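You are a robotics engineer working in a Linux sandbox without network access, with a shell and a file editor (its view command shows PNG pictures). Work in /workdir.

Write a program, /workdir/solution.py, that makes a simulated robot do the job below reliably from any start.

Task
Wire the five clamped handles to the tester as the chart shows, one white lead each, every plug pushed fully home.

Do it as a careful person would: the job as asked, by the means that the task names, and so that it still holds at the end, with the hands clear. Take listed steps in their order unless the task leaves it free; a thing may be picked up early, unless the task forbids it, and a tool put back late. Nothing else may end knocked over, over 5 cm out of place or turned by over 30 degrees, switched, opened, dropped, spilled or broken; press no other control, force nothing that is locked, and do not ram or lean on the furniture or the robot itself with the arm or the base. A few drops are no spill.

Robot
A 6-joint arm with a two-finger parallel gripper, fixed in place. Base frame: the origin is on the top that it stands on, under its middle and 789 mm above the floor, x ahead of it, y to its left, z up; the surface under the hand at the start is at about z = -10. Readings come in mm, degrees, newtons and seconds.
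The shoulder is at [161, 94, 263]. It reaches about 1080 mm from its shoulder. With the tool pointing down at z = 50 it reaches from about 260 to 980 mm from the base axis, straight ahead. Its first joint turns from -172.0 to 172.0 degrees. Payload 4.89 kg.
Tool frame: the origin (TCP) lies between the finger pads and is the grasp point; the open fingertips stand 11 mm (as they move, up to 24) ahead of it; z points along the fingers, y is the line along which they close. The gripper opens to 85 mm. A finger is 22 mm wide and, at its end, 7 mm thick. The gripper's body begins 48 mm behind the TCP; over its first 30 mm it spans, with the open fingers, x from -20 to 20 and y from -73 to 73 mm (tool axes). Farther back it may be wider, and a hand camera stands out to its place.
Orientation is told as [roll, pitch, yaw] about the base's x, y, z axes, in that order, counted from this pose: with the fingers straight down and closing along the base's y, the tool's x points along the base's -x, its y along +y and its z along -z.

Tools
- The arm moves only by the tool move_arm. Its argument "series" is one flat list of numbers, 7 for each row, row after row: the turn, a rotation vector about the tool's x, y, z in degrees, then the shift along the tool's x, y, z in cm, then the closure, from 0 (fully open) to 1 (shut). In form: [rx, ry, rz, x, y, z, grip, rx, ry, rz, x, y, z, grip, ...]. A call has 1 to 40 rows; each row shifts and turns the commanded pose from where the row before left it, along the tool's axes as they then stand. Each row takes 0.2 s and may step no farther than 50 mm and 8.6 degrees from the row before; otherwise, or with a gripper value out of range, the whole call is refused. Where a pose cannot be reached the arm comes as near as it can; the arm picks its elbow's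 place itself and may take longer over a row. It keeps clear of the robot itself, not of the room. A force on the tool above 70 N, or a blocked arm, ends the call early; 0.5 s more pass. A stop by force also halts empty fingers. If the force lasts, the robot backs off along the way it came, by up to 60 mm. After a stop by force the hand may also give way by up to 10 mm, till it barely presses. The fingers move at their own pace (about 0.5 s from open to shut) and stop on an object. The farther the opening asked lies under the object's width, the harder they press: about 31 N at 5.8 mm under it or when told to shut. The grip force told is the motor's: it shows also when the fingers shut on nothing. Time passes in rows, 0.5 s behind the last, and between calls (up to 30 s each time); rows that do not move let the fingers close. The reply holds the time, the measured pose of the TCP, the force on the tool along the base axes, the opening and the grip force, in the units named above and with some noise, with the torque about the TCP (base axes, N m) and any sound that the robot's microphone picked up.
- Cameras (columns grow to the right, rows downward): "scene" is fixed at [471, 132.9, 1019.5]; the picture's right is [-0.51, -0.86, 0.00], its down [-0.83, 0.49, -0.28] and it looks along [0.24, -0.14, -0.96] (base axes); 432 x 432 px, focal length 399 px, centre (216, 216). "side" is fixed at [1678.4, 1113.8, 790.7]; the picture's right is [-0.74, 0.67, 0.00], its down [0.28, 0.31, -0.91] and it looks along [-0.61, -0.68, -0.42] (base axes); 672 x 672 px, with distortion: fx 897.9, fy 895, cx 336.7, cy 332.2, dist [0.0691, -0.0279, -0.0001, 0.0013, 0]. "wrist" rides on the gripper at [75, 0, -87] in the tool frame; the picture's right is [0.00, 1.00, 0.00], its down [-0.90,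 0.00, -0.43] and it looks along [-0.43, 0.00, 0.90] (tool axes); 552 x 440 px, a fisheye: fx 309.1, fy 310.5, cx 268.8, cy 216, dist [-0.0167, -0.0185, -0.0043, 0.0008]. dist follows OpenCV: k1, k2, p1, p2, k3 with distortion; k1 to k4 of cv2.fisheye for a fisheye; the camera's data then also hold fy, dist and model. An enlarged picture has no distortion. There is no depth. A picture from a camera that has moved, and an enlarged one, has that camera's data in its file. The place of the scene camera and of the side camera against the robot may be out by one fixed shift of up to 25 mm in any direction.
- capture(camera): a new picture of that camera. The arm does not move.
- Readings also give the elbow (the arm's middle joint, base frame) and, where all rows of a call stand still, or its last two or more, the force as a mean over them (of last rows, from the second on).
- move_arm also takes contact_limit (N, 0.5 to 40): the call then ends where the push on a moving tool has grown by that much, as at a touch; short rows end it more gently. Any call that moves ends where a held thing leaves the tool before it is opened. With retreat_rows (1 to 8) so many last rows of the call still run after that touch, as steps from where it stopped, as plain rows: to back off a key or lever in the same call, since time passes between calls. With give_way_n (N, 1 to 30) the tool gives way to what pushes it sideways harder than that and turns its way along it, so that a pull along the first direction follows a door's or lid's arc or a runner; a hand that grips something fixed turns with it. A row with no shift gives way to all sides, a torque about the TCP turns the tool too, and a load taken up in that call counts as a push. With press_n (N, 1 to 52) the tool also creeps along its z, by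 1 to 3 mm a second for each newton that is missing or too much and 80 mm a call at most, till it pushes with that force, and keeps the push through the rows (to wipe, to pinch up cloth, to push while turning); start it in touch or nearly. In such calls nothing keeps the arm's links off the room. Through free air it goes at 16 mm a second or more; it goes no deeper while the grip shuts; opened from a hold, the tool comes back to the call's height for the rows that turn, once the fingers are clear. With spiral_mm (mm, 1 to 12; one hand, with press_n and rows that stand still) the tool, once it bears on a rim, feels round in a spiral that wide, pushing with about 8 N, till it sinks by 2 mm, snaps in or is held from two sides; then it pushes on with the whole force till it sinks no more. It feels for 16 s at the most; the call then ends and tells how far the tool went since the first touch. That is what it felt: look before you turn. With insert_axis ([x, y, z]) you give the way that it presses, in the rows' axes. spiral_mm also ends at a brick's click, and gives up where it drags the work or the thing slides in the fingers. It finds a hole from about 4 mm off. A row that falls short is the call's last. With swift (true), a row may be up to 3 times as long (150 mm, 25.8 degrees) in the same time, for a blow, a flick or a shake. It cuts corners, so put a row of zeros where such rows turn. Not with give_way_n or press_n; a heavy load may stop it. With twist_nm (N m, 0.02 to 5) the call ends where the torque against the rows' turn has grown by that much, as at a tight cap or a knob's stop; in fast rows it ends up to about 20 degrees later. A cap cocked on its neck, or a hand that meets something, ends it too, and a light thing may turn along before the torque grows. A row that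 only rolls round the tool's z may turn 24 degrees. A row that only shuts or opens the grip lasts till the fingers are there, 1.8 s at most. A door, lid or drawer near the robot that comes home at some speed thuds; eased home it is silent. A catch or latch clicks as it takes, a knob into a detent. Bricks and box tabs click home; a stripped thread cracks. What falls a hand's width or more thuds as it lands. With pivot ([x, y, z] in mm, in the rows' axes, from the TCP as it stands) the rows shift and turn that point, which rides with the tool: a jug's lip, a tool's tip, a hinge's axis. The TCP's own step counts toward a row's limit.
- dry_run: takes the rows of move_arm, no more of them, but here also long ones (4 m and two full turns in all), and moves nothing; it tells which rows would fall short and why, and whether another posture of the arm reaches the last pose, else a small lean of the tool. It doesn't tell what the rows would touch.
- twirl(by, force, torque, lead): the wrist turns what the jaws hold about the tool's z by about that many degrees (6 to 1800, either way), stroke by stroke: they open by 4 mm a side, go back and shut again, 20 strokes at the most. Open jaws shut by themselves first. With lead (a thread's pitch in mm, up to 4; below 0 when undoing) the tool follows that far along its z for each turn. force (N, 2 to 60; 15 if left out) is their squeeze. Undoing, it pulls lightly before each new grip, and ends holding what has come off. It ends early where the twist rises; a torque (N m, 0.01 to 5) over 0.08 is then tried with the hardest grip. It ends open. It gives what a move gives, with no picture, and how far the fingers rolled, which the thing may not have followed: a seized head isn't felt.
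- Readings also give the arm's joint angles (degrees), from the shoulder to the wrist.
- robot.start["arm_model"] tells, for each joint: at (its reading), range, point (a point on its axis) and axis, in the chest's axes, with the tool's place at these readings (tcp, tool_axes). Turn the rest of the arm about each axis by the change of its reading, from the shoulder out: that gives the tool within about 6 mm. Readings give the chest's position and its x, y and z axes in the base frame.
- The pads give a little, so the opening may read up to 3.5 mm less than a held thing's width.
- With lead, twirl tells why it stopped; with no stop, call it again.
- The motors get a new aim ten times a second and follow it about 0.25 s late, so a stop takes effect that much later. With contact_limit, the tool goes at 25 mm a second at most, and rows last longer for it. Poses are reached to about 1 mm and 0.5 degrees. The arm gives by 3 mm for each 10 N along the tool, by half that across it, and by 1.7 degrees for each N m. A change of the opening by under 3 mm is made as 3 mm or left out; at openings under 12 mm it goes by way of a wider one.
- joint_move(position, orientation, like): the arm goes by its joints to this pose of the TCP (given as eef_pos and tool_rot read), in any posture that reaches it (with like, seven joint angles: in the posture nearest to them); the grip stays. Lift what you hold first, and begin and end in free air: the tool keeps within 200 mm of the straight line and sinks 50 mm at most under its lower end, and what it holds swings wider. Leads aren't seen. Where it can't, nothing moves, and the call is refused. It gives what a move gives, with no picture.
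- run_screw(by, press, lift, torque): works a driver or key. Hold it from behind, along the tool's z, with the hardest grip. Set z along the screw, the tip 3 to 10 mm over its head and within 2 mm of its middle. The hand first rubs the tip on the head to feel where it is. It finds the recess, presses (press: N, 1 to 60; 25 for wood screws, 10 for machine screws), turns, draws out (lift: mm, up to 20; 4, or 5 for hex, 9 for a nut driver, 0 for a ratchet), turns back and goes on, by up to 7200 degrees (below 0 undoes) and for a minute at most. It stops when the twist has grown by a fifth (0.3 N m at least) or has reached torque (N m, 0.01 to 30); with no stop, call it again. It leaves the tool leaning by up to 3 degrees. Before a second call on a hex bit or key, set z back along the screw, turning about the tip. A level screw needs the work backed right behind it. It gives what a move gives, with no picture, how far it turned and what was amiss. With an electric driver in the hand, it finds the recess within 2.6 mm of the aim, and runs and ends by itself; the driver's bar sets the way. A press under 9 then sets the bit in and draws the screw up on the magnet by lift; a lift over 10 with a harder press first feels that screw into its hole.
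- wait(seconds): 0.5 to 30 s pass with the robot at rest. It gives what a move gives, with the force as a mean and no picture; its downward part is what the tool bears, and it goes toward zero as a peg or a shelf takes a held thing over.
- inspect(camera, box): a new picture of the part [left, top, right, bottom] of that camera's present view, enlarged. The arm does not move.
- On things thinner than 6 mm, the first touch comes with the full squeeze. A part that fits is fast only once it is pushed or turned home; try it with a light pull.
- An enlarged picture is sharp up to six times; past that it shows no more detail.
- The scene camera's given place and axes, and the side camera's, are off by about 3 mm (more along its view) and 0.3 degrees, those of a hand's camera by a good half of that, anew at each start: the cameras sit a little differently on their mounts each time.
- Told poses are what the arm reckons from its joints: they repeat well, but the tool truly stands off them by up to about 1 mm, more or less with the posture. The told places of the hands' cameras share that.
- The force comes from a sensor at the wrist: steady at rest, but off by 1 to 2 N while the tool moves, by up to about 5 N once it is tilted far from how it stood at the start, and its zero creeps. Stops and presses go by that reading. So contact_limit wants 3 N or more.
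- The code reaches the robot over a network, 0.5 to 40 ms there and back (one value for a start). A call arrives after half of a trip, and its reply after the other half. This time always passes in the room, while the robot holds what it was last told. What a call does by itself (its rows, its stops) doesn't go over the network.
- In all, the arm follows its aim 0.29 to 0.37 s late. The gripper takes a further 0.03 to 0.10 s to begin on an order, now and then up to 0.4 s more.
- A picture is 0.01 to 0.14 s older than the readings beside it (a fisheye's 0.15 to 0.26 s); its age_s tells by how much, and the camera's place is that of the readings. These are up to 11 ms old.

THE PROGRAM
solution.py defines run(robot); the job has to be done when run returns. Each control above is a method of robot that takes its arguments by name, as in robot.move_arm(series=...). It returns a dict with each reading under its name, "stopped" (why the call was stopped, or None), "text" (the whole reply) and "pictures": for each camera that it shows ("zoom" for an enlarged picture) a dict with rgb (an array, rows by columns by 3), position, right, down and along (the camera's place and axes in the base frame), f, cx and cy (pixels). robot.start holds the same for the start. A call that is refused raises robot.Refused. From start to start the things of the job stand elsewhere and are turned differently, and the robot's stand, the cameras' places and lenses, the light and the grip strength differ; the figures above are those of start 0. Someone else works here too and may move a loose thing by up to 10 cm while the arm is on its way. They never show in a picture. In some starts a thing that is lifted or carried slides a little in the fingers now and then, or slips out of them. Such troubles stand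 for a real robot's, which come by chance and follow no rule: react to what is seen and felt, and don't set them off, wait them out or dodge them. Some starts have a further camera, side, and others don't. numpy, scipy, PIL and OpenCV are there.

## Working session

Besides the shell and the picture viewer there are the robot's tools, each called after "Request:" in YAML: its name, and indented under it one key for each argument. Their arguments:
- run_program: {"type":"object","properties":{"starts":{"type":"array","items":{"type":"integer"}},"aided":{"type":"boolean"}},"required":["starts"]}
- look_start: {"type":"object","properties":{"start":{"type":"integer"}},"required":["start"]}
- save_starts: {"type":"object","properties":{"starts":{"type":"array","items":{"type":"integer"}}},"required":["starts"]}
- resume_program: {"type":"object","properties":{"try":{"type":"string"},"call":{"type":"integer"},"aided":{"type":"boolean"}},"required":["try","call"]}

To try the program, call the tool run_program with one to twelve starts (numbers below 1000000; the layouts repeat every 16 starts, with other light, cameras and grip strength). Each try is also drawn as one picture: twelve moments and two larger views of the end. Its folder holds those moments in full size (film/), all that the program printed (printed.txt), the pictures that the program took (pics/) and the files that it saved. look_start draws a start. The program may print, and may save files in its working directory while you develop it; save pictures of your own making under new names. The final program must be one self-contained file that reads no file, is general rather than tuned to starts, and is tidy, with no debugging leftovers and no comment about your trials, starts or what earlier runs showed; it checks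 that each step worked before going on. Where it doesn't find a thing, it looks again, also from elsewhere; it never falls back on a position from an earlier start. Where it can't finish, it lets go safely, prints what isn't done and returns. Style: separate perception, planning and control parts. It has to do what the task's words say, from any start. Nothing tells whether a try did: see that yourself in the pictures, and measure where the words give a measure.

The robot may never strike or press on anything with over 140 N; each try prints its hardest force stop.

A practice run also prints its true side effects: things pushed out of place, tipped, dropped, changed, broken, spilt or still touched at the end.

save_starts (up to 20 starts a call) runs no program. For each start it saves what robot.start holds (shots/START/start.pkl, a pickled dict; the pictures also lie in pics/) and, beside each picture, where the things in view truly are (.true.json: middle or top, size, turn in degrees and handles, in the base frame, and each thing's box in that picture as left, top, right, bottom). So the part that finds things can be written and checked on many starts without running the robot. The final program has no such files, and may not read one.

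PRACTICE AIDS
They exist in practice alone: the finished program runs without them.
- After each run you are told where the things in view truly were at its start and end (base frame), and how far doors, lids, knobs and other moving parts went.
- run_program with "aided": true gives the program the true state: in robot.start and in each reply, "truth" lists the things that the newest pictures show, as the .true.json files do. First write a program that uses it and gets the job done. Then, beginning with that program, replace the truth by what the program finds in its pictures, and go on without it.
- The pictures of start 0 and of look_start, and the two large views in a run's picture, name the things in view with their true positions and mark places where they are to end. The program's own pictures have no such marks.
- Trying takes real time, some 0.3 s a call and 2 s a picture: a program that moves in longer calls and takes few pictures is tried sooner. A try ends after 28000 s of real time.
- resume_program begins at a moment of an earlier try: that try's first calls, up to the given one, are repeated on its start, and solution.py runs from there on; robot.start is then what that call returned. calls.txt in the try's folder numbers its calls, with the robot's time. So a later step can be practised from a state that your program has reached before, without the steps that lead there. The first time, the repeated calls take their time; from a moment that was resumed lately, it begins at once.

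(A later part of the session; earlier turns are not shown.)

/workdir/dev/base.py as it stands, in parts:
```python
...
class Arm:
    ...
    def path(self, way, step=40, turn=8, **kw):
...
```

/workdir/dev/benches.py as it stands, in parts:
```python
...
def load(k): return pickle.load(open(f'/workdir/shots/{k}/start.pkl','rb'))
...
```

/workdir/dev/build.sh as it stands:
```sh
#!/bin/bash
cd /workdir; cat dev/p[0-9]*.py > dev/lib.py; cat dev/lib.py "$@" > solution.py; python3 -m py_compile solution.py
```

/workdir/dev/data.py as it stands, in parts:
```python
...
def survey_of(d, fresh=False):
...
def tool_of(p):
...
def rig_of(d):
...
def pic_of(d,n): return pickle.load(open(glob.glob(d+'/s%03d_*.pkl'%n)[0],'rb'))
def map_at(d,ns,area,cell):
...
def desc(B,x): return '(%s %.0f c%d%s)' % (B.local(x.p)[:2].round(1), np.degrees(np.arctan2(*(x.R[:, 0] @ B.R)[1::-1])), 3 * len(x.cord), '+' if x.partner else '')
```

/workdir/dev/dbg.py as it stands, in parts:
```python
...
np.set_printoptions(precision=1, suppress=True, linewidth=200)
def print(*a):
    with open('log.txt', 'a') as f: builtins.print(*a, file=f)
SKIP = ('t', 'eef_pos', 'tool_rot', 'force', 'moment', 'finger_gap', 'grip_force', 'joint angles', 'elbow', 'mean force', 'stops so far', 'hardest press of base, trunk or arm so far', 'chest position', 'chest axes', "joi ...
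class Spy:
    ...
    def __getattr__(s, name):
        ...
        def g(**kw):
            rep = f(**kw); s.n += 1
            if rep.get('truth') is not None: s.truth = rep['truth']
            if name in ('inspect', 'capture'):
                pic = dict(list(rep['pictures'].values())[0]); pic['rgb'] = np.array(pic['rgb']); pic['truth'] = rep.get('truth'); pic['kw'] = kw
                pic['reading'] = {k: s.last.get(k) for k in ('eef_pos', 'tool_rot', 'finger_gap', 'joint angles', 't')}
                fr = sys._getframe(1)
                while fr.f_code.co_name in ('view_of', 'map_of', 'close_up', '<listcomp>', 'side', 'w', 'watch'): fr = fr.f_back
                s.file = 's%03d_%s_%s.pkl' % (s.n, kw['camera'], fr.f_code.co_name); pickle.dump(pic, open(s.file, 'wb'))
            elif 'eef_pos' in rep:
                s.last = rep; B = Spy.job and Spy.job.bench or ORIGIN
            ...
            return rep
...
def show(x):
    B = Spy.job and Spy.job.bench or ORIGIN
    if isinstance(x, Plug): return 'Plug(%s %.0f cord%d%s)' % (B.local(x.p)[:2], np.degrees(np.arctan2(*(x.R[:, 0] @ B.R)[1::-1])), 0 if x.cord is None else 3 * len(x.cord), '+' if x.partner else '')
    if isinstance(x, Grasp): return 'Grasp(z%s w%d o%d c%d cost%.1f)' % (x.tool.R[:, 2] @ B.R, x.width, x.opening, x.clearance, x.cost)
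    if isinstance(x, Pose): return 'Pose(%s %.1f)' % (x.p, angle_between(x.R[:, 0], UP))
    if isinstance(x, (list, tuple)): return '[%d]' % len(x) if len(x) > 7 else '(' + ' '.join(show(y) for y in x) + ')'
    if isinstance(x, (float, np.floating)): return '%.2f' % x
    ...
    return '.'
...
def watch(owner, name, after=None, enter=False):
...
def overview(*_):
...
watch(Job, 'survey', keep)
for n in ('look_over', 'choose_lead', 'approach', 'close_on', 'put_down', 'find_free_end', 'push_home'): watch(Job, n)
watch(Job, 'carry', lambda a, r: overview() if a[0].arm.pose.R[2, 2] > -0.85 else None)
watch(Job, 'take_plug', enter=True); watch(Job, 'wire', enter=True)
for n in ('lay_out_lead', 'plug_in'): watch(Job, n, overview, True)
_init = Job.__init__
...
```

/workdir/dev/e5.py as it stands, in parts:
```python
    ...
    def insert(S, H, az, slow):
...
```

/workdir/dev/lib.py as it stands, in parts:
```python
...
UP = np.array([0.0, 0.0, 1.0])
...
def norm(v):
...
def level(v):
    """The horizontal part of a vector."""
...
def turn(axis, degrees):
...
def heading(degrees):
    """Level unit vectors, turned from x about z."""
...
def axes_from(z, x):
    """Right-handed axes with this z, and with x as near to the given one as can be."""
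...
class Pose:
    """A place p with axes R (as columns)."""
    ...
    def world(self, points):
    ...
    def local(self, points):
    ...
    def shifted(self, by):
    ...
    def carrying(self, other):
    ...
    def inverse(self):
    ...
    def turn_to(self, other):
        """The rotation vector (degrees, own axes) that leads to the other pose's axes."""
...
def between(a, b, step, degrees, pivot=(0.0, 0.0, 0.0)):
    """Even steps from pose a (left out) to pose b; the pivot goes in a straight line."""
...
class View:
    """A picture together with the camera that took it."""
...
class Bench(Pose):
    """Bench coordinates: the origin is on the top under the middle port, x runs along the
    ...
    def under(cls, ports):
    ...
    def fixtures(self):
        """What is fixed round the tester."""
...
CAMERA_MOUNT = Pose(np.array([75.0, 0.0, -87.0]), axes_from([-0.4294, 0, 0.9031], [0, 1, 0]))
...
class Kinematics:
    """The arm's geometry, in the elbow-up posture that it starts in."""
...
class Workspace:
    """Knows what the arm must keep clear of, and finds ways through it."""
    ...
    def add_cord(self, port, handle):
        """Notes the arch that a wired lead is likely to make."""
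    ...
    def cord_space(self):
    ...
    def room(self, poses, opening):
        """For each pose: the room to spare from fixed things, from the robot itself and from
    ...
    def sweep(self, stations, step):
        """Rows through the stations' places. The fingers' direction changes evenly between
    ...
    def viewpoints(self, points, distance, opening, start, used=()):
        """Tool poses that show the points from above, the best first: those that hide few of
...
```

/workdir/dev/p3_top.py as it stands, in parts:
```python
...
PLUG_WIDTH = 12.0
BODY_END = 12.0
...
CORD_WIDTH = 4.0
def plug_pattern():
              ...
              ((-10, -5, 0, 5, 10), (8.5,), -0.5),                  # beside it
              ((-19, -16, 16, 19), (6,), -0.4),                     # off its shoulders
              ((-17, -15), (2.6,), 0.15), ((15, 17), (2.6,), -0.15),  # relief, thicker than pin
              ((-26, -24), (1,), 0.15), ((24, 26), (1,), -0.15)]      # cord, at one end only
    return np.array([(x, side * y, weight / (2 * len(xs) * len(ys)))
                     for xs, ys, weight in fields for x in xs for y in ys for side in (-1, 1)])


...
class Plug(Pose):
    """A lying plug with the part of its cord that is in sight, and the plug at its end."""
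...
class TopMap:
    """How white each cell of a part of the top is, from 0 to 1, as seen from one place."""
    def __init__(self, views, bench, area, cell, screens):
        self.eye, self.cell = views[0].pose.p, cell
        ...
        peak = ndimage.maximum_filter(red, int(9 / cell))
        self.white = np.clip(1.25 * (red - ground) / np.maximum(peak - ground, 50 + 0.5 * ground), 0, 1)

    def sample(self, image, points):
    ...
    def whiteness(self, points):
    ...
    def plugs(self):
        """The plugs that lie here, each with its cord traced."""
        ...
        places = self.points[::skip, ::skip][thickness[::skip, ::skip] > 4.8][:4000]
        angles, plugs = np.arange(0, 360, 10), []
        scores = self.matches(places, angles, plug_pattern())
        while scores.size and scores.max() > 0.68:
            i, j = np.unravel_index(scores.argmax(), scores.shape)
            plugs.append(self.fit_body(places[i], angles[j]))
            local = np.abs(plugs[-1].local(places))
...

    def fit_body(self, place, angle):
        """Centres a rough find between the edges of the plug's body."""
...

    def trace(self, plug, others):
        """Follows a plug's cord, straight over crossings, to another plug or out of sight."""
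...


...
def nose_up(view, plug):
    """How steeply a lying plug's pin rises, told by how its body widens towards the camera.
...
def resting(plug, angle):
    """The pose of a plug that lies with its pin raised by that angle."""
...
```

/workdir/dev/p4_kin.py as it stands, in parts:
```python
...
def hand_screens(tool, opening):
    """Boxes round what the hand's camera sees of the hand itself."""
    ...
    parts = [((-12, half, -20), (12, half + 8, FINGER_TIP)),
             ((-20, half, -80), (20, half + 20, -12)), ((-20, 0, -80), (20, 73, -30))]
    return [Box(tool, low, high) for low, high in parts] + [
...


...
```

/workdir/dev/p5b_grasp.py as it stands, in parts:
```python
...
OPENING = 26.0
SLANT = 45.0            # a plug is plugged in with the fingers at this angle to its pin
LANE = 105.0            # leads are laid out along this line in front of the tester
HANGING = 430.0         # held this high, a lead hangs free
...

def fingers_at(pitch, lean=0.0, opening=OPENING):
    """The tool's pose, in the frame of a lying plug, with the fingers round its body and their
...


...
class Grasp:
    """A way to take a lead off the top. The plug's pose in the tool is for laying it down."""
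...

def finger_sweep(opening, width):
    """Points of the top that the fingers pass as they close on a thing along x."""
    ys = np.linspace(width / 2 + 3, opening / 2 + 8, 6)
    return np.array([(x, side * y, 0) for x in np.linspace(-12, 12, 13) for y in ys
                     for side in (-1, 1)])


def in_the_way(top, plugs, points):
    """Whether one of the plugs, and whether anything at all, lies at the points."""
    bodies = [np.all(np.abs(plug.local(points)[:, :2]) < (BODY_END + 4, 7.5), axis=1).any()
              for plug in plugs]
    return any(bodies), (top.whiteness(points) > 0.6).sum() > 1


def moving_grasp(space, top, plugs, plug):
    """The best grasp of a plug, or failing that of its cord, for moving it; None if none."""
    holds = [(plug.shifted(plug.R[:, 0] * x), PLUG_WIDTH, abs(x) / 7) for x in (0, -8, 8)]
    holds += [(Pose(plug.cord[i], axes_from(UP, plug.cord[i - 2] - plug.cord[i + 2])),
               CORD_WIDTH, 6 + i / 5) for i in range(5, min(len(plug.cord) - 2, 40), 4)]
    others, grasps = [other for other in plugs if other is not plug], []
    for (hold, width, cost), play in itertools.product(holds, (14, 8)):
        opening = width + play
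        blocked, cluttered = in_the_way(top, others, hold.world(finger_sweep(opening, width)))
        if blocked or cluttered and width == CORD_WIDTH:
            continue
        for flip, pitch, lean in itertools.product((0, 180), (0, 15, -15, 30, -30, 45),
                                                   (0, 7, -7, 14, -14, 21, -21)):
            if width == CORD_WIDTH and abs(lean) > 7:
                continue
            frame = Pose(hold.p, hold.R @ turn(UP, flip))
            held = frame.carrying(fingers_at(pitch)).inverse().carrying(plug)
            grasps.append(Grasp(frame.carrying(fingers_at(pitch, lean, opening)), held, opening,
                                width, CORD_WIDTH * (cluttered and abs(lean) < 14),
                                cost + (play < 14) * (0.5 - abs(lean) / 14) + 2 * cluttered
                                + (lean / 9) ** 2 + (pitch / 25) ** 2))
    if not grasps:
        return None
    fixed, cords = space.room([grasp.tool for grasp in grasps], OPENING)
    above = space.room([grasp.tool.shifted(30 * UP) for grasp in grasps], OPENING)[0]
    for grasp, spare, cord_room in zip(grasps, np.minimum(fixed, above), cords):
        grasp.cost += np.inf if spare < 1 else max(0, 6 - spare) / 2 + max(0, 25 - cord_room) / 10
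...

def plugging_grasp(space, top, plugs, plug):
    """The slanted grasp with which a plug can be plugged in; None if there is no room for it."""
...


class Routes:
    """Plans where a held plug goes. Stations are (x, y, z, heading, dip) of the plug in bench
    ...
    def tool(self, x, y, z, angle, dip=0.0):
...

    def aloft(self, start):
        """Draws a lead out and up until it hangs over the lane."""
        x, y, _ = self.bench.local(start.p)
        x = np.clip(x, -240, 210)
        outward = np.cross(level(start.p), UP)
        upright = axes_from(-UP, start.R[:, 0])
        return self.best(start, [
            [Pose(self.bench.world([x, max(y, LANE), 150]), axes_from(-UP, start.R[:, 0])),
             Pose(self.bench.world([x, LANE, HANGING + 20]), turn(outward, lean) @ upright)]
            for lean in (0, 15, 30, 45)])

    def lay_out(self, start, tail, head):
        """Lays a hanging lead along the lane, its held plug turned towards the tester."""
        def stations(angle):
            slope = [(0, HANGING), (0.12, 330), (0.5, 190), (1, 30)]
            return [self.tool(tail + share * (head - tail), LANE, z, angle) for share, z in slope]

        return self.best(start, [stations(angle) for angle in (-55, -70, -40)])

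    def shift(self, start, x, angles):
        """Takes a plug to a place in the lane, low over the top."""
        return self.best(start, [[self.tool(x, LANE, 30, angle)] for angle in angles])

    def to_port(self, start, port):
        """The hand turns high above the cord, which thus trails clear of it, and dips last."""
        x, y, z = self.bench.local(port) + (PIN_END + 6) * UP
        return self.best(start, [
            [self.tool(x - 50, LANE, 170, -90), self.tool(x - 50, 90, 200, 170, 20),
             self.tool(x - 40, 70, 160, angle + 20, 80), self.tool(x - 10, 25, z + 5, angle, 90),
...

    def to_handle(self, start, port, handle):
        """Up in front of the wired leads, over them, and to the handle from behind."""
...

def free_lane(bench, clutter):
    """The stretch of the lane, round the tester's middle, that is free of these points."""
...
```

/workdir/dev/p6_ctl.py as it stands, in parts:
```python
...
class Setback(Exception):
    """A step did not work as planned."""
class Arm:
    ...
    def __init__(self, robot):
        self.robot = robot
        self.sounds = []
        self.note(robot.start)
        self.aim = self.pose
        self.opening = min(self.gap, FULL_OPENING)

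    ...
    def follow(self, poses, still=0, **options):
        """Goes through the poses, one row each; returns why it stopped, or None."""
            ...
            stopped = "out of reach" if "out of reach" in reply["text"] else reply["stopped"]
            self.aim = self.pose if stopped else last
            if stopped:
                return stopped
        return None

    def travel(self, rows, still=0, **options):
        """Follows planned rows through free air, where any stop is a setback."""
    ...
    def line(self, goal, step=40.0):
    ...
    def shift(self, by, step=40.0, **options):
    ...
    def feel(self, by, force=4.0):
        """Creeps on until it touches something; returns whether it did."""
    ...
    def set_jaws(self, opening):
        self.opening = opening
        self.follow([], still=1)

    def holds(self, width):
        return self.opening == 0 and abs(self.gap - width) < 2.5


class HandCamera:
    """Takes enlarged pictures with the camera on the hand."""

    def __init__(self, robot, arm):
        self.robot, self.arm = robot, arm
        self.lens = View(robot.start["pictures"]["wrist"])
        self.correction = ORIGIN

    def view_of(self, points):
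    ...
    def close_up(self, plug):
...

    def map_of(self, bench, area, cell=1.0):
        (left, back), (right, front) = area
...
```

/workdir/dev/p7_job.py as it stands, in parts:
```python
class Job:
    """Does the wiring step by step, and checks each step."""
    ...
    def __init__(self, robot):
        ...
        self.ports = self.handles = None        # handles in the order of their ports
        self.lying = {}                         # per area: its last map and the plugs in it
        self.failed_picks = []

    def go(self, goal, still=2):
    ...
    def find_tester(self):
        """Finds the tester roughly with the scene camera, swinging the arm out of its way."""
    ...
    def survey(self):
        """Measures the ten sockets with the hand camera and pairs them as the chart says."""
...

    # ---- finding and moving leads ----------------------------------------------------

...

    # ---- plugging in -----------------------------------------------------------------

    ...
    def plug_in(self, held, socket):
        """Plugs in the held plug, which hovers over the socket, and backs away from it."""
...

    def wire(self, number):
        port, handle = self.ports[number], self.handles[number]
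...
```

```bash
cd /workdir && python3 - <<'E'
import re
p='dev/p3_top.py'; s=open(p).read()
s=s.replace('''              ((-19, -16, 16, 19), (6,), -0.4),                     # off its shoulders
              ((-17, -15), (2.6,), 0.15), ((15, 17), (2.6,), -0.15),  # relief, thicker than pin
              ((-26, -24), (1,), 0.15), ((24, 26), (1,), -0.15)]      # cord, at one end only
''','''              ((-19, -16, 16, 19), (6,), -0.4)]                     # off its shoulders
''')
s=s.replace('''        self.white = np.clip(1.25 * (red - ground) / np.maximum(peak - ground, 50 + 0.5 * ground), 0, 1)
''','''        self.bright = (red - ground) * self.seen
        self.white = np.clip(1.25 * self.bright / np.maximum(peak - ground, 50 + ground / 2), 0, 1)
''')
s=s.replace("angles, plugs = np.arange(0, 360, 10), []","angles, plugs = np.arange(0, 180, 10), []")
s=s.replace("scores.max() > 0.68","scores.max() > 0.55")
s=s.replace("plugs.append(self.fit_body(places[i], angles[j]))","plugs.append(self.facing(self.fit_body(places[i], angles[j]))); plugs[-1].score = scores.max()")
s=s.replace('''    def trace(self''','''    def facing(self, body):
        """Turns a fitted body the right way round: the pin is duller and thinner than the
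        strain relief, and nothing goes on from it."""
        def lead(image, xs, ys):
            ends = [body.world([(way * x, y, 0) for x in xs for y in ys]) for way in (-1, 1)]
            seen = np.minimum(*(self.sample(self.seen, end) for end in ends))
            return np.mean(seen * np.subtract(*(self.sample(image, end) for end in ends)))

        duller = lead(self.bright, range(15, 21), range(-3, 4))
        goes_on = lead(self.white, range(23, 28), (-1, 0, 1))
        brightness = self.sample(self.bright, body.world([(x, 0, 0) for x in range(-8, 9)])).mean()
        right = duller / brightness + 0.2 * goes_on > 0
        out = body if right else Plug(body.p, body.R @ turn(UP, 180))
        out.feat = np.array([duller / brightness, goes_on]) * (1 if right else -1)
        return out

    def trace(self''')
open(p,'w').write(s)
p='dev/p4_kin.py'; s=open(p).read()
s=s.replace('''             ((-20, half, -80), (20, half + 20, -12)), ((-20, 0, -80), (20, 73, -30))]''','''             ((-20, half, -80), (20, half + 20, -12)), ((-20, half, -80), (20, 73, -30)),
             ((-20, 0, -80), (20, half, -48))]''')
open(p,'w').write(s)
E
dev/build.sh; cat > /tmp/t8.py <<'E'
import sys; sys.path.insert(0,'/workdir/dev')
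from data import *
np.set_printoptions(precision=2)
F=[]
def chk(tag,B,M,P,T):
    T=[t for t in T if t['name']=='white plug']
    for q in P:
        t=min(T,key=lambda t:norm(q.p-t['centre'])); e=[*q.local(t['centre'])[:2],(t['yaw']-90-np.degrees(np.arctan2(q.R[1,0],q.R[0,0]))+180)%360-180]
        F.append([*q.feat,q.score,*e])
        if np.abs(e).max()>5 or q.feat@[1,.2]<0.15 or q.score<0.7: print(tag,desc(B,q),np.array(e),q.feat,round(q.score,2))
    for t in T:
        if M.sample(M.seen,np.array([t['centre']]))[0]>0.5 and not any(norm(q.p-t['centre'])<8 for q in P): print(tag,'missed',B.local(t['centre']))
for k in (16,18,19,20,21,22,23,25,26,27):
    d=f'/workdir/runs/009_start{k}'; S=survey_of(d); B=Bench.under(S.ports)
    for tag,area in (('far', ((80, -150), (434, 180))), ('near', ((-480, -150), (-115, 180)))):
        p=pickle.load(open(glob.glob(d+f'/s*_{tag}.pkl')[0],'rb'))
        M=TopMap([View(p,S.correction)],B,area,1.0,B.fixtures()+hand_screens(tool_of(p),26)); chk((k,tag),B,M,M.plugs(),p['truth'])
print(len(F),np.percentile(F,[2,50,98],axis=0)); F=[]
for d,n,c in [(36,36,(129,111)),(39,36,(125,105)),(33,38,(150,103)),(32,17,(-208,81)),(39,55,(123,102)),(32,82,(-41,104)),(39,32,(125,106)),(32,80,(-41,104))]:
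    d='/workdir/runs/010_start%d'%d; c=np.array(c); M=map_at(d,[n],(c-60,c+60),0.4); chk((d[-2:],n),rig_of(d)[0],M,M.plugs(),pic_of(d,n)['truth'])
print(np.array(F))
E
python3 /tmp/t8.py
```

```text
(16, 'far') ([357.  130.6] 112 c348+) [ 0.53  1.23 -0.1 ] [0.19 0.81] 0.68
(16, 'far') ([357.7  95. ] 94 c348+) [ 1.47 -0.08  1.68] [0.31 0.22] 0.65
(18, 'far') ([181.1  49.6] 58 c3) [1.26 0.13 0.37] [0.09 0.  ] 0.97
(19, 'far') ([367.8  26.9] 96 c162) [-1.51  0.18  0.54] [0.38 0.96] 0.69
(20, 'far') ([372.6  58.2] 82 c354+) [-0.89  2.25 -0.4 ] [0.36 0.94] 0.67
(20, 'far') ([411.4  55.9] 80 c354+) [-1.06  1.99  0.35] [0.33 0.92] 0.67
(20, 'near') ([-241.  -88.] 23 c30) [ 0.02 -1.15 -8.04] [0.27 0.26] 0.84
(21, 'far') ([343.5 -23.1] 83 c111) [ 0.73  1.49 -0.09] [0.34 0.86] 0.7
(21, 'far') ([401.7  77.9] 77 c354+) [-1.44  1.89  0.4 ] [0.32 0.94] 0.69
(21, 'far') ([370.8  76.6] 100 c354+) [-0.38  2.4   0.62] [0.35 0.9 ] 0.65
(22, 'far') ([416.6  78.1] 101 c348+) [ 1.88  0.51 -0.35] [0.31 0.85] 0.67
(26, 'far') ([108.5 118.5] 111 c87) [1.29 1.05 5.62] [0.46 0.02] 0.88
99 [[ 0.23  0.11  0.67 -1.79 -1.52 -0.87]
 [ 0.36  0.9   0.94  0.26  0.31  0.09]
 [ 0.46  0.96  0.99  2.35  2.25  1.83]]
('36', 36) ([129.9 110.1] -61 c27) [  0.43   0.53 179.88] [0.48 0.91] 0.98
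('39', 36) ([172.9  81.4] 141 c3) [-0.09  0.82 -0.61] [0.09 0.  ] 0.99
('32', 17) ([-197.9   33. ] 117 c3) [ 0.13 -2.83  3.92] [0.02 0.  ] 0.79
('32', 17) ([-258.    50.2] 81 c3) [-4.29 -5.88 11.12] [0.23 0.  ] 0.74
('39', 55) ([171.7  82.4] 141 c3) [-1.65  0.79 -0.04] [0.05 0.  ] 0.95
('32', 82) ([-41.1 104.3] -140 c33) [-0.02  0.6   0.64] [-0.1   0.92] 0.9
('39', 32) ([173.2  81.7] 141 c3) [-0.07  1.23 -0.06] [0.1 0. ] 0.99
('32', 80) ([  2.6 153.2] -34 c3) [-49.82   5.62 110.34] [-0. -0.] 0.94
[[  0.48   0.91   0.98   0.43   0.53 179.88]
 [  0.09   0.     0.99  -0.09   0.82  -0.61]
 [  0.38   0.85   0.95   0.24  -0.37  -1.64]
 [  0.56   0.92   0.98  -0.54  -0.12   1.04]
 [  0.32   0.95   0.98   2.46  -0.04  -0.4 ]
 [  0.02   0.     0.79   0.13  -2.83   3.92]
 [  0.23   0.     0.74  -4.29  -5.88  11.12]
 [  0.39   0.78   0.96   1.2   -0.43  -2.27]
 [  0.05   0.     0.95  -1.65   0.79  -0.04]
 [ -0.1    0.92   0.9   -0.02   0.6    0.64]
 [  0.1    0.     0.99  -0.07   1.23  -0.06]
 [  0.41   0.94   0.91   1.78  -1.14  -1.73]
 [ -0.    -0.     0.94 -49.82   5.62 110.34]
 [  0.25   0.94   0.94   2.03   0.77   0.18]]
```

```bash
cd /workdir && python3 - <<'E'
p='dev/p3_top.py'; s=open(p).read()
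a=s.index("    def facing(self"); b=s.index("    def trace(self")
s=s[:a]+'''    def facing(self, body):
        """Turns a fitted body the right way round: the pin is duller and thinner than the
        strain relief, and nothing goes on from it."""
        def more_behind(image, neutral, xs, ys):
            ends = body.world([[(way * x, y, 0) for x in xs for y in ys] for way in (-1, 1)])
            values = self.sample(image, ends) + neutral * (1 - self.sample(self.seen, ends))
            return np.mean(values[0] - values[1])

        full = self.sample(self.bright, body.world([(x, 0, 0) for x in range(-8, 9)])).mean()
        relief = more_behind(self.bright, 0.5 * full, range(15, 21), range(-3, 4)) / max(full, 1)
        cord = more_behind(self.white, 0.5, range(23, 28), (-1, 0, 1))
        return body if relief + 0.2 * cord > 0 else Plug(body.p, body.R @ turn(UP, 180))

'''+s[b:]
s=s.replace("; plugs[-1].score = scores.max()","")
open(p,'w').write(s)

p='dev/p5b_grasp.py'; s=open(p).read()
a=s.index("LANE = 105"); b=s.index("def fingers_at")
s=s[:a]+'''LANE = 95.0             # leads are laid out along this line in front of the tester
FRONT_EDGE = 170.0
HANGING = 430.0         # held this high, a lead hangs free
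NEAR_HALF = ((-480, -115), (25, 180))
FAR_HALF = ((-25, -150), (440, 180))


def spread(bench, area, count=9):
    """A grid of points over an area of the top."""
    xs, ys = np.linspace(*area, count).T
    return bench.world([(x, y, PLUG_WIDTH / 2) for x in xs for y in ys])


def open_ground(bench, area):
    """Points of an area where leads can lie."""
    points = spread(bench, area, 12)
    x, y, _ = bench.local(points).T
    return points[(np.abs(x) > 175) | (y > 60)]


'''+s[b:]
a=s.index("def finger_sweep"); b=s.index("def plugging_grasp")
s=s[:a]+'''def finger_sweep(opening, width):
    """Points of the top that the fingers pass as they close on a thing along x."""
    ys = np.linspace(width / 2 + 3, opening / 2 + 7.5, 6)
    return np.array([(x, side * y, 0) for x in np.linspace(-12, 12, 13) for y in ys
                     for side in (-1, 1)])


def in_the_way(top, plugs, points):
    """Whether one of the plugs, and whether anything at all, lies at the points."""
    bodies = [np.all(np.abs(plug.local(points)[:, :2]) < (BODY_END + 4, 6.5), axis=1).any()
              for plug in plugs]
    return any(bodies), (top.whiteness(points) > 0.6).sum() > 1


def roomiest(space, grasps):
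    """The cheapest of the grasps for which the arm has room, or None."""
    if not grasps:
        return None
    fixed, cords = space.room([grasp.tool for grasp in grasps], OPENING)
    above = space.room([grasp.tool.shifted(30 * UP) for grasp in grasps], OPENING)[0]
    for grasp, spare, cord_room in zip(grasps, np.minimum(fixed, above), cords):
        grasp.cost += np.inf if spare < 1 else max(0, 6 - spare) / 2 + max(0, 25 - cord_room) / 10
    best = min(grasps, key=lambda grasp: grasp.cost)
    return best if best.cost < np.inf else None


def moving_grasp(space, top, plugs, plug):
    """The best grasp of a plug from above, for moving it; None if there is none."""
    others, grasps = [other for other in plugs if other is not plug], []
    for along, (opening, cost) in itertools.product((0, -8, 8), ((OPENING, 0), (20, 0.5), (17, 3))):
        hold = plug.shifted(plug.R[:, 0] * along)
        blocked, cluttered = in_the_way(top, others, hold.world(finger_sweep(opening, PLUG_WIDTH)))
        if blocked:
            continue
        for flip, pitch, lean in itertools.product((0, 180), (0, 15, -15, 30, -30, 45),
                                                   (0, 7, -7, 14, -14, 21, -21)):
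            frame = Pose(hold.p, hold.R @ turn(UP, flip))
            grasps.append(Grasp(
                frame.carrying(fingers_at(pitch, lean, opening)),
                frame.carrying(fingers_at(pitch)).inverse().carrying(plug), opening, PLUG_WIDTH,
                CORD_WIDTH * (cluttered and abs(lean) < 14),
                cost + abs(along) / 7 + 2 * cluttered + (lean / 9) ** 2 + (pitch / 25) ** 2
                + abs(lean * (opening - 20)) / 84))
    return roomiest(space, grasps)


def cord_grasp(space, top, plugs, plug):
    """The best grasp of a plug's cord, as near to the plug as can be; None if there is none."""
    grasps = []
    for i, opening in itertools.product(range(5, len(plug.cord) - 2, 2), (18, 13)):
        hold = Pose(plug.cord[i], axes_from(UP, plug.cord[i - 2] - plug.cord[i + 2]))
        if not any(in_the_way(top, plugs, hold.world(finger_sweep(opening, CORD_WIDTH)))):
            grasps += [Grasp(Pose(hold.p, hold.R @ turn(UP, flip)).carrying(fingers_at(pitch)),
                             None, opening, CORD_WIDTH, 0.0, i / 5 - opening / 3 + abs(pitch) / 15)
                       for flip in (0, 180) for pitch in (0, 20, -20)]
    return roomiest(space, grasps)


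'''+s[b:]
a=s.index("    def aloft(self"); b=s.index("    def to_port")
s=s[:a]+'''    def aloft(self, start):
        """Draws a lead out and up until it hangs over the lane."""
        x = np.clip(self.bench.local(start.p)[0], -240, 210)
        outward = np.cross(level(start.p), UP)
        upright = axes_from(-UP, start.R[:, 0])
        return self.best(start, [
            [Pose(self.bench.world([x, LANE + 20, 150]), upright),
             Pose(self.bench.world([x, LANE, HANGING + 20]), turn(outward, lean) @ upright)]
            for lean in (0, 15, 30, 45)])

    def lay_tail(self, start, x, y):
        """Sets the tail of a hanging lead down at this place and draws it along the lane."""
        def stations(angle):
            u, v, _ = [x, y, 0] + 35 * heading(angle)
            return [self.tool(u, v, HANGING, angle), self.tool(u, v, 350, angle),
                    self.tool(x + 120, (v + LANE) / 2, 295, angle),
                    self.tool(x + 220, LANE + 10, 190, -70)]

        return self.best(start, [stations(angle) for angle in (-40, -55, -70)])

    def to_lane(self, start, x, angles):
        """Takes a plug to a place in the lane, low over the top."""
        return self.best(start, [[self.tool(x, y, 30, angle)]
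                                 for y in (LANE, LANE + 12) for angle in angles])

'''+s[b:]
s=s.replace("self.tool(x - 50, LANE, 170, -90)","self.tool(x - 50, 105, 170, -90)")
open(p,'w').write(s)

p='dev/p6_ctl.py'; s=open(p).read()
s=s.replace('''        self.sounds = []
''','''        self.sounds = []
        self.trail = []         # the poses passed since the jaws last moved
''')
s=s.replace('''            self.aim = self.pose if stopped else last
            if stopped:
                return stopped
''','''            passed = [self.aim] + poses[first:first + 40]
            if stopped:
                off = [norm(q.p - self.pose.p) + norm(q.turn_to(self.pose)) for q in passed]
                passed = passed[:np.argmin(off)] + [self.pose]
            self.trail += passed[:-1]
            self.aim = passed[-1]
            if stopped:
                return stopped
''')
s=s.replace('''        self.follow([], still=1)

''','''        self.follow([], still=1)
        self.trail = [self.aim]

    def way_back(self):
        """Rows that retrace the trail to just above where the jaws closed."""
        rows = [self.aim]
        start = next((i for i, q in enumerate(self.trail) if norm(q.p - self.trail[0].p) > 8), 0)
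        for pose in reversed(self.trail[start:]):
            if norm(pose.p - rows[-1].p) + norm(pose.turn_to(rows[-1])) > 4:
                rows += between(rows[-1], pose, 45.0, 8.5)
        return rows

''')
a=s.index("    def map_of(self")
s=s[:a]+'''    def map_of(self, space, area, cell=1.0):
        (left, back), (right, front) = area
        edges = np.linspace(left, right, int(np.ceil((right - left) / 260)) + 1)
        views = [self.view_of(spread(space.bench, ((a, back), (b, front))))
                 for a, b in zip(edges, edges[1:])]
        screens = space.fixtures + space.cord_space() + hand_screens(self.arm.pose, self.arm.gap)
        return TopMap(views, space.bench, area, cell, screens)

    def map_round(self, space, place):
        middle = space.bench.local(place)[:2]
        return self.map_of(space, (middle - 60, middle + 60), 0.4)


'''
open(p,'w').write(s)

p='dev/p7_job.py'; s=open(p).read()
a=s.index("    # ---- finding and moving leads"); b=s.index("    # ---- plugging in")
s=s[:a]+'''    # ---- finding leads ---------------------------------------------------------------

    def look_over(self, area, used):
        """Maps an area of the top from a place unlike those used so far; returns a sighting
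        (map, all its plugs, plug) for each plug."""
        self.arm.opening = OPENING
        points = open_ground(self.bench, area)
        used += self.space.viewpoints(points, 400, OPENING, self.arm.aim, used)[:1]
        self.go(used[-1])
        top = self.camera.map_of(self.space, area)
        plugs = top.plugs()
        return [(top, plugs, plug) for plug in plugs]

    def look_for_leads(self, count):
        """Looks over the whole top, and again from elsewhere while it finds too few plugs."""
        used, sightings = [], []
        for _ in range(2):
            for area in (NEAR_HALF, FAR_HALF):
                for sighting in self.look_over(area, used):
                    if all(norm(sighting[2].p - known.p) > 9 for *_, known in sightings):
                        sightings.append(sighting)
                if len(sightings) >= 2 * count:
                    return sightings
        return sightings

    def choose_lead(self, sightings, planner):
        """The plug to fetch next: easy to grasp, near the lane, and not tried in vain before."""
        choices = []
        for sighting in sightings:
            grasp, plug = planner(self.space, *sighting), sighting[2]
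            if grasp:
                ends = self.bench.local([end.p for end in (plug, plug.partner) if end])
                cost = (grasp.cost + norm(ends[:, :2] - [-60, LANE]).min() / 25
                        + 6 * sum(norm(plug.p - place) < 15 for place in self.failed_picks))
                choices.append((cost, len(choices), sighting))
        return min(choices)[2] if choices else None

    def find_free_end(self, port):
        """The sighting of the plug whose cord runs to this port, or None."""
        def doubt(sighting):
            plug = sighting[2]
            return norm(level(plug.cord[-1] - port)) + norm(plug.p - self.tail) / 2

        used = []
        for area in (NEAR_HALF, NEAR_HALF, FAR_HALF):
            ends = [(top, plugs, plug) for top, plugs, plug in self.look_over(area, used)
                    if plug.partner is None and norm(plug.p - port) < 370 and self.is_new(plug)]
            if ends:
                return min(ends, key=doubt)
        return None

    def is_new(self, plug):
        """Whether a plug is none of those that were left lying."""
        return all(norm(plug.p - other.p) > 12 for other in self.left_lying)

    # ---- moving leads ----------------------------------------------------------------

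    def sight_near(self, place, within):
        """Looks closely for the plug that should lie at a place."""
        top = self.camera.map_round(self.space, place)
        plugs = top.plugs()
        plug = min(plugs, key=lambda p: norm(p.p - place), default=None)
        if plug is None or norm(plug.p - place) > within:
            raise Setback("a plug does not lie where it was expected")
        return top, plugs, plug

    def approach(self, sighting, planner):
        """Hovers over a plug until a close look agrees with the planned grasp.

        Returns the fresh sighting and its grasp, which is None where the planner has none."""
        grasp = planner(self.space, *sighting)
        for _ in range(4):
            if grasp is None:
                break
            self.arm.opening = OPENING
            self.go(grasp.tool.shifted(30 * UP))
            sighting, planned = self.sight_near(sighting[2].p, 15), grasp
            grasp = planner(self.space, *sighting)
            if grasp and norm(grasp.tool.turn_to(planned.tool)) < 25:
                return sighting, grasp
        return sighting, None

    def close_on(self, grasp):
        """Feels for the top with the open fingers and shuts them just above it."""
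        arm = self.arm
        arm.opening = grasp.opening
        arm.travel(self.space.sweep([arm.aim, grasp.tool.shifted(16 * UP)], 20), still=2)
        arm.follow(arm.line(grasp.tool.shifted(13 * UP), 1.5)
                   + between(grasp.tool.shifted(13 * UP), grasp.tool.shifted(-6 * UP), 1.5, 8),
                   contact_limit=4)
        height = (arm.pose.p - grasp.tool.p)[2]
        if height > 7:
            raise Setback("the fingers came down on something")
        arm.follow(arm.line(grasp.tool.shifted(UP * (max(height, grasp.clearance or height) + 1))))
        arm.set_jaws(0)
        if not arm.holds(grasp.width):
            arm.set_jaws(grasp.opening)
            raise Setback("the fingers did not close on the lead alone")

    def carry(self, rows, width=PLUG_WIDTH, **options):
        self.arm.travel(rows, **options)
        if not self.arm.holds(width):
            raise Setback("the lead slipped out of the fingers")

    def put_down(self, held, x, angles):
        """Sets the held plug down in the lane, lets go, and looks where it has come to lie."""
        arm = self.arm
        rows = Routes(self.space, held).to_lane(arm.aim, x, angles)
        self.carry(rows and rows + [rows[-1].shifted(-15 * UP)])
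        arm.feel(-15 * UP)
        place = arm.pose.world(held.p)
        arm.follow([arm.pose.shifted(UP)])
        arm.set_jaws(OPENING)
        arm.shift(70 * UP, step=25, still=2)
        return self.sight_near(place, 40)

    def lay_tail(self, held, x):
        """Lays the tail of the hanging lead in the lane, again and again until it is seen there."""
        aims = [LANE, LANE - 40, LANE + 30, LANE - 20, LANE + 15]
        area = ((x - 90, 0), (x + 160, 180))
        for _ in range(5):
            aim = aims.pop(0)
            self.carry(Routes(self.space, held).lay_tail(self.arm.aim, x, aim), still=3)
            tails = [plug.p for plug in self.camera.map_of(self.space, area).plugs()
                     if self.is_new(plug)]
            if tails:
                self.tail = min(tails, key=lambda tail: norm(self.bench.local(tail) - [x, aim, 0]))
                miss = self.bench.local(self.tail)[1] - (LANE + 10)
                if abs(miss) < 42:
                    return
                aims.insert(0, np.clip(aim - miss, 40, 140))
        raise Setback("the lead's tail would not lie in the lane")

    def fetch_lead(self, port, count):
        """Fetches a loose lead and lays it along the lane; returns the sighting of its head."""
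        sightings = self.look_for_leads(count)
        sighting = self.choose_lead(sightings, moving_grasp)
        if sighting is None:
            raise Setback("no loose lead was found")
        chosen = sighting[2]
        self.failed_picks.append(chosen.p)
        self.left_lying = [plug for *_, plug in sightings if plug not in (chosen, chosen.partner)]
        tail, head = lane_places(self.bench, port, self.left_lying)
        _, grasp = self.approach(sighting, moving_grasp)
        if grasp is None:
            raise Setback("there is no room to grasp the lead")
        self.close_on(grasp)
        self.arm.shift(25 * UP, step=15)
        guard = {} if chosen.partner else {"contact_limit": 8}
        self.carry(Routes(self.space, grasp.held).aloft(self.arm.aim), **guard)
        self.lay_tail(grasp.held, tail)
        self.failed_picks.pop()
        return self.put_down(grasp.held, head, (-60, -75))

    def take_plug(self, sighting, x, angles):
        """Takes a plug in the slanted grasp; if need be, it is first laid at x in the lane under
        one of the angles. Returns its pose in the tool."""
        for _ in range(3):
            sighting, grasp = self.approach(sighting, plugging_grasp)
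            if grasp:
                plug = sighting[2]
                lying = resting(plug, nose_up(self.camera.close_up(plug), plug))
                self.close_on(grasp)
                held = self.arm.pose.inverse().carrying(lying)
                flat = np.array([1.0, 0.0, 1.0])
                self.arm.shift(40 * UP, step=15)
                return Pose(held.p * flat, axes_from(held.R[:, 2] * flat, held.R[:, 0] * flat))
            sighting, grasp = self.approach(sighting, moving_grasp)
            if grasp is None:
                break
            self.close_on(grasp)
            self.arm.shift(24 * UP, step=15)
            sighting = self.put_down(grasp.held, x, angles)
        raise Setback("there is no room to grasp the plug")

'''+s[b:]
s=s.replace('''        self.lying = {}                         # per area: its last map and the plugs in it
''','''        self.left_lying = []                    # the plugs of the other loose leads
        self.tail = None                        # where the present lead's tail was laid
''')
a=s.index("    def wire(self")
s=s[:a]+'''    def connect_port(self, number):
        port = self.ports[number]
        sighting = self.fetch_lead(port, len(self.ports) - number)
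        held = self.take_plug(sighting, self.bench.local(sighting[2].p)[0] - 20, (-75, -90))
        self.carry(Routes(self.space, held).to_port(self.arm.aim, port), still=2)
        self.plug_in(held, port)

    def connect_handle(self, number):
        port, handle = self.ports[number], self.handles[number]
        sighting = self.find_free_end(port)
        if sighting is None:
            raise Setback("the lead's other plug was not found")
        held = self.take_plug(sighting, self.bench.local(port)[0] - 160, (-125, -110))
        self.carry(Routes(self.space, held).to_handle(self.arm.aim, port, handle), still=2)
        self.plug_in(held, handle)
        self.space.add_cord(port, handle)

    def let_go(self):
        """Puts back what the hand holds, and lifts it clear."""
        arm = self.arm
        if arm.opening == 0 and arm.gap > 2:
            arm.follow(arm.way_back())
        arm.set_jaws(OPENING)
        arm.follow(arm.line(arm.aim.shifted(-30 * arm.aim.R[:, 2]), 15))

    def wire(self, number):
        in_port = False
        for _ in range(3):
            try:
                if not in_port:
                    self.connect_port(number)
                    in_port = True
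                return self.connect_handle(number)
            except Setback as setback:
                print(f"lead {number + 1}: {setback}")
                self.let_go()
        raise Setback("too many setbacks")


def run(robot):
    job = Job(robot)
    try:
        job.find_tester()
        job.survey()
        for number in range(5):
            job.wire(number)
    except Setback as setback:
        print(f"Not done: {setback}")
'''
open(p,'w').write(s)

p='dev/p5b_grasp.py'; s=open(p).read()
a=s.index("def free_lane")
s=s[:a]+'''def lane_places(bench, port, plugs):
    """Where along the lane the tail and the head of a port's lead go, clear of other leads."""
    clutter = np.vstack([np.zeros((0, 3))] + [[plug.p, *plug.cord] for plug in plugs])
    x, y, _ = bench.local(clutter).T
    x = x[y > 55]
    low, high = max(x[x < 0], default=-400.0), min(x[x >= 0], default=250.0)
    head = min(max(bench.local(port)[0] + 70, low + 350), high - 50, 150)
    return float(np.clip(max(head - 290, low + 70), -340, -100)), float(max(head, -60))


'''
open(p,'w').write(s)

p='dev/dbg.py'; s=open(p).read()
s=s.replace("'view_of', 'map_of', ","'view_of', 'map_of', 'map_round', 'sight_near', ")
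s=s.replace("    if isinstance(x, (list, tuple)): return '[%d]' % len(x) if len(x) > 7","    if isinstance(x, tuple) and x and isinstance(x[0], TopMap): return show(x[2])\n    if isinstance(x, (list, tuple)): return '[%d]' % len(x) if len(x) > 12")
s=s.replace("return 'Plug(%s %.0f cord%d%s)' % (B.local(x.p)[:2],","return 'P(%.0f,%.0f h%.0f c%d%s)' % (*B.local(x.p)[:2],")
s=s.replace("for n in ('look_over', 'choose_lead', 'approach', 'close_on', 'put_down', 'find_free_end', 'push_home'): watch(Job, n)","for n in ('look_over', 'choose_lead', 'approach', 'put_down', 'find_free_end', 'push_home'): watch(Job, n)\nwatch(Job, 'lay_tail', lambda a, r: 'x%.0f tail %s' % (a[2], a[0].bench.local(a[0].tail)[:2]), True)")
s=s.replace("watch(Job, 'carry', lambda a, r: overview() if a[0].arm.pose.R[2, 2] > -0.85 else None)\n","")
s=s.replace("('lay_out_lead', 'plug_in')","('fetch_lead', 'plug_in')")
s=s.replace("def print(*a):\n","def print(*a):\n    if str(a[0]).startswith(('Not done', 'lead ')): builtins.print(*a)\n")
open(p,'w').write(s)
E
dev/build.sh dev/dbg.py; cat > /tmp/t6.py <<'E'
import sys; sys.path.insert(0,'/workdir/dev')
from data import *
for k in (16,18,19,20,21,22,23,25,26,27):
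    d=f'/workdir/runs/009_start{k}'; S=survey_of(d); B=Bench.under(S.ports); W=Workspace(Kinematics(load(k-16)),B); out=[]
    t=time.time()
    for tag,area in (('far', FAR_HALF), ('near', NEAR_HALF)):
        p=pickle.load(open(glob.glob(d+f'/s*_{tag}.pkl')[0],'rb'))
        M=TopMap([View(p,S.correction)],B,area,1.0,B.fixtures()+hand_screens(tool_of(p),26)); P=M.plugs()
        v=W.viewpoints(open_ground(B,area),400,26,tool_of(p))[0]; out.append(str(B.local(v.world(CAMERA_MOUNT.p)).round()))
        for q in P:
            g=moving_grasp(W,M,P,q)
            if not g: g=cord_grasp(W,M,P,q); out.append('none%s%s'%(B.local(q.p)[:2].round(),g and round(g.cost))); continue
            R=Routes(W,g.held); a=R.aloft(g.tool.shifted(25*UP)); o=[a]
            for x,h in ((-340,-50),(-100,150)):
                b=a and R.lay_tail(a[-1],x,95); c=b and R.to_lane(b[-1],h,(-60,-75)); o+=[b,c]
            out.append('%.1f:'%g.cost+''.join('y' if r else '-' for r in o))
    print(k,' '.join(out),round(time.time()-t,1))
E
python3 /tmp/t6.py
```

```text
16 [196.  98. 397.] 0.0:yyyyy 0.0:yyyyy 0.0:yyyyy 4.2:yyyyy 4.5:yyyyy 6.1:yyyyy none[436.  64.]None [-279.   54.  406.] 0.0:yyyyy 1.2:yyyyy 0.0:yyyyy 0.0:yyyyy 4.1
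18 [196.  98. 397.] 0.0:yyyyy 0.0:yyyyy 1.4:yyyyy 3.7:yyyyy 1.5:yyyyy none[344.   5.]None [-279.   54.  406.] 0.0:yyyyy 3.3:yyyyy 3.3:yyyyy 0.4:yyyyy 3.6
19 [262.  38. 406.] 0.0:yyyyy 2.0:yyyyy none[266.  39.]-4 none[284.  29.]-5 none[403.  21.]None 9.4:yyyyy [-279.   54.  406.] 0.4:yyyyy none[-333.  117.]-3 3.5:yyyyy 2.0:yyyyy 3.0
20 [206. -21. 397.] none[203.  82.]0 none[203. 102.]-3 0.0:yyyyy 1.1:yyyyy 5.3:yyyyy none[411.  56.]None [-279.   54.  406.] 0.0:yyyyy 1.5:yyyyy 0.0:yyyyy 4.3:yyyyy 3.4
21 [196.  98. 397.] 2.0:yyyyy 0.4:yyyyy 4.9:yyyyy none[402.  78.]None 8.3:yyyyy [-279.   54.  406.] 0.4:yyyyy 0.0:yyyyy 3.3:yyyyy 1.4:yyyyy 3.5
22 [263.  38. 406.] 2.8:yyyyy 0.0:yyyyy 0.0:yyyyy 0.0:yyyyy 0.4:yyyyy none[417.  78.]15 none[436.  66.]None [-279.   54.  406.] 0.4:yyyyy 0.0:yyyyy 1.4:yyyyy 2.9:yyyyy 3.6
23 [201.  97. 397.] 1.5:yyyyy 0.0:yyyyy 0.4:yyyyy 12.4:yy-yy 3.3:yyyyy 5.6:yyyyy [-279.   54.  406.] 0.0:yyyyy 1.6:yyyyy 1.6:yyyyy 2.4:yyyyy 3.8
25 [177.  38. 397.] 0.0:yyyyy 0.0:yyyyy 2.9:yyyyy 0.9:yyyyy 1.1:yyyyy none[393.  88.]None [-279.   54.  406.] 3.6:yyyyy 0.0:yyyyy 1.1:yyyyy 1.5:yyyyy 3.9
26 [180.  38. 397.] 0.0:yyyyy 0.0:yyyyy 1.5:yyyyy 0.0:yyyyy 0.4:yyyyy 0.0:yyyyy [-279.   54.  406.] none[-190.  107.]None none[-213.   98.]None 1.4:yyyyy 0.4:yyyyy 3.6
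27 [201.  97. 397.] 0.0:yyyyy 0.0:yyyyy 2.0:yyyyy 0.0:yyyyy 1.5:yyyyy none[421.  94.]4 [-279.   54.  406.] 2.9:yyyyy 0.0:yyyyy 0.0:yyyyy 0.0:yyyyy 4.3
```

```bash
cd /workdir && sed -i 's/FAR_HALF = ((-25, -150), (440, 180))/FAR_HALF = ((-25, -150), (434, 180))/' dev/p5b_grasp.py && dev/build.sh dev/dbg.py && cat > dev/l.sh <<'E'
#!/bin/bash
# l.sh run [starts...] : the log without call lines
r=$1; shift; for d in /workdir/runs/${r}_start*; do s=${d##*start}; if [ $# -eq 0 ] || [[ " $* " == *" $s "* ]]; then echo "== $s"; grep -v -e '^      #' -e '^ *>' $d/log.txt | cut -c1-${W:-190}; tail -n 30 $d/log.txt | grep '^      #' | tail -1 | cut -c1-30; fi; done
E
chmod +x dev/l.sh
```

```text
(no output)
```

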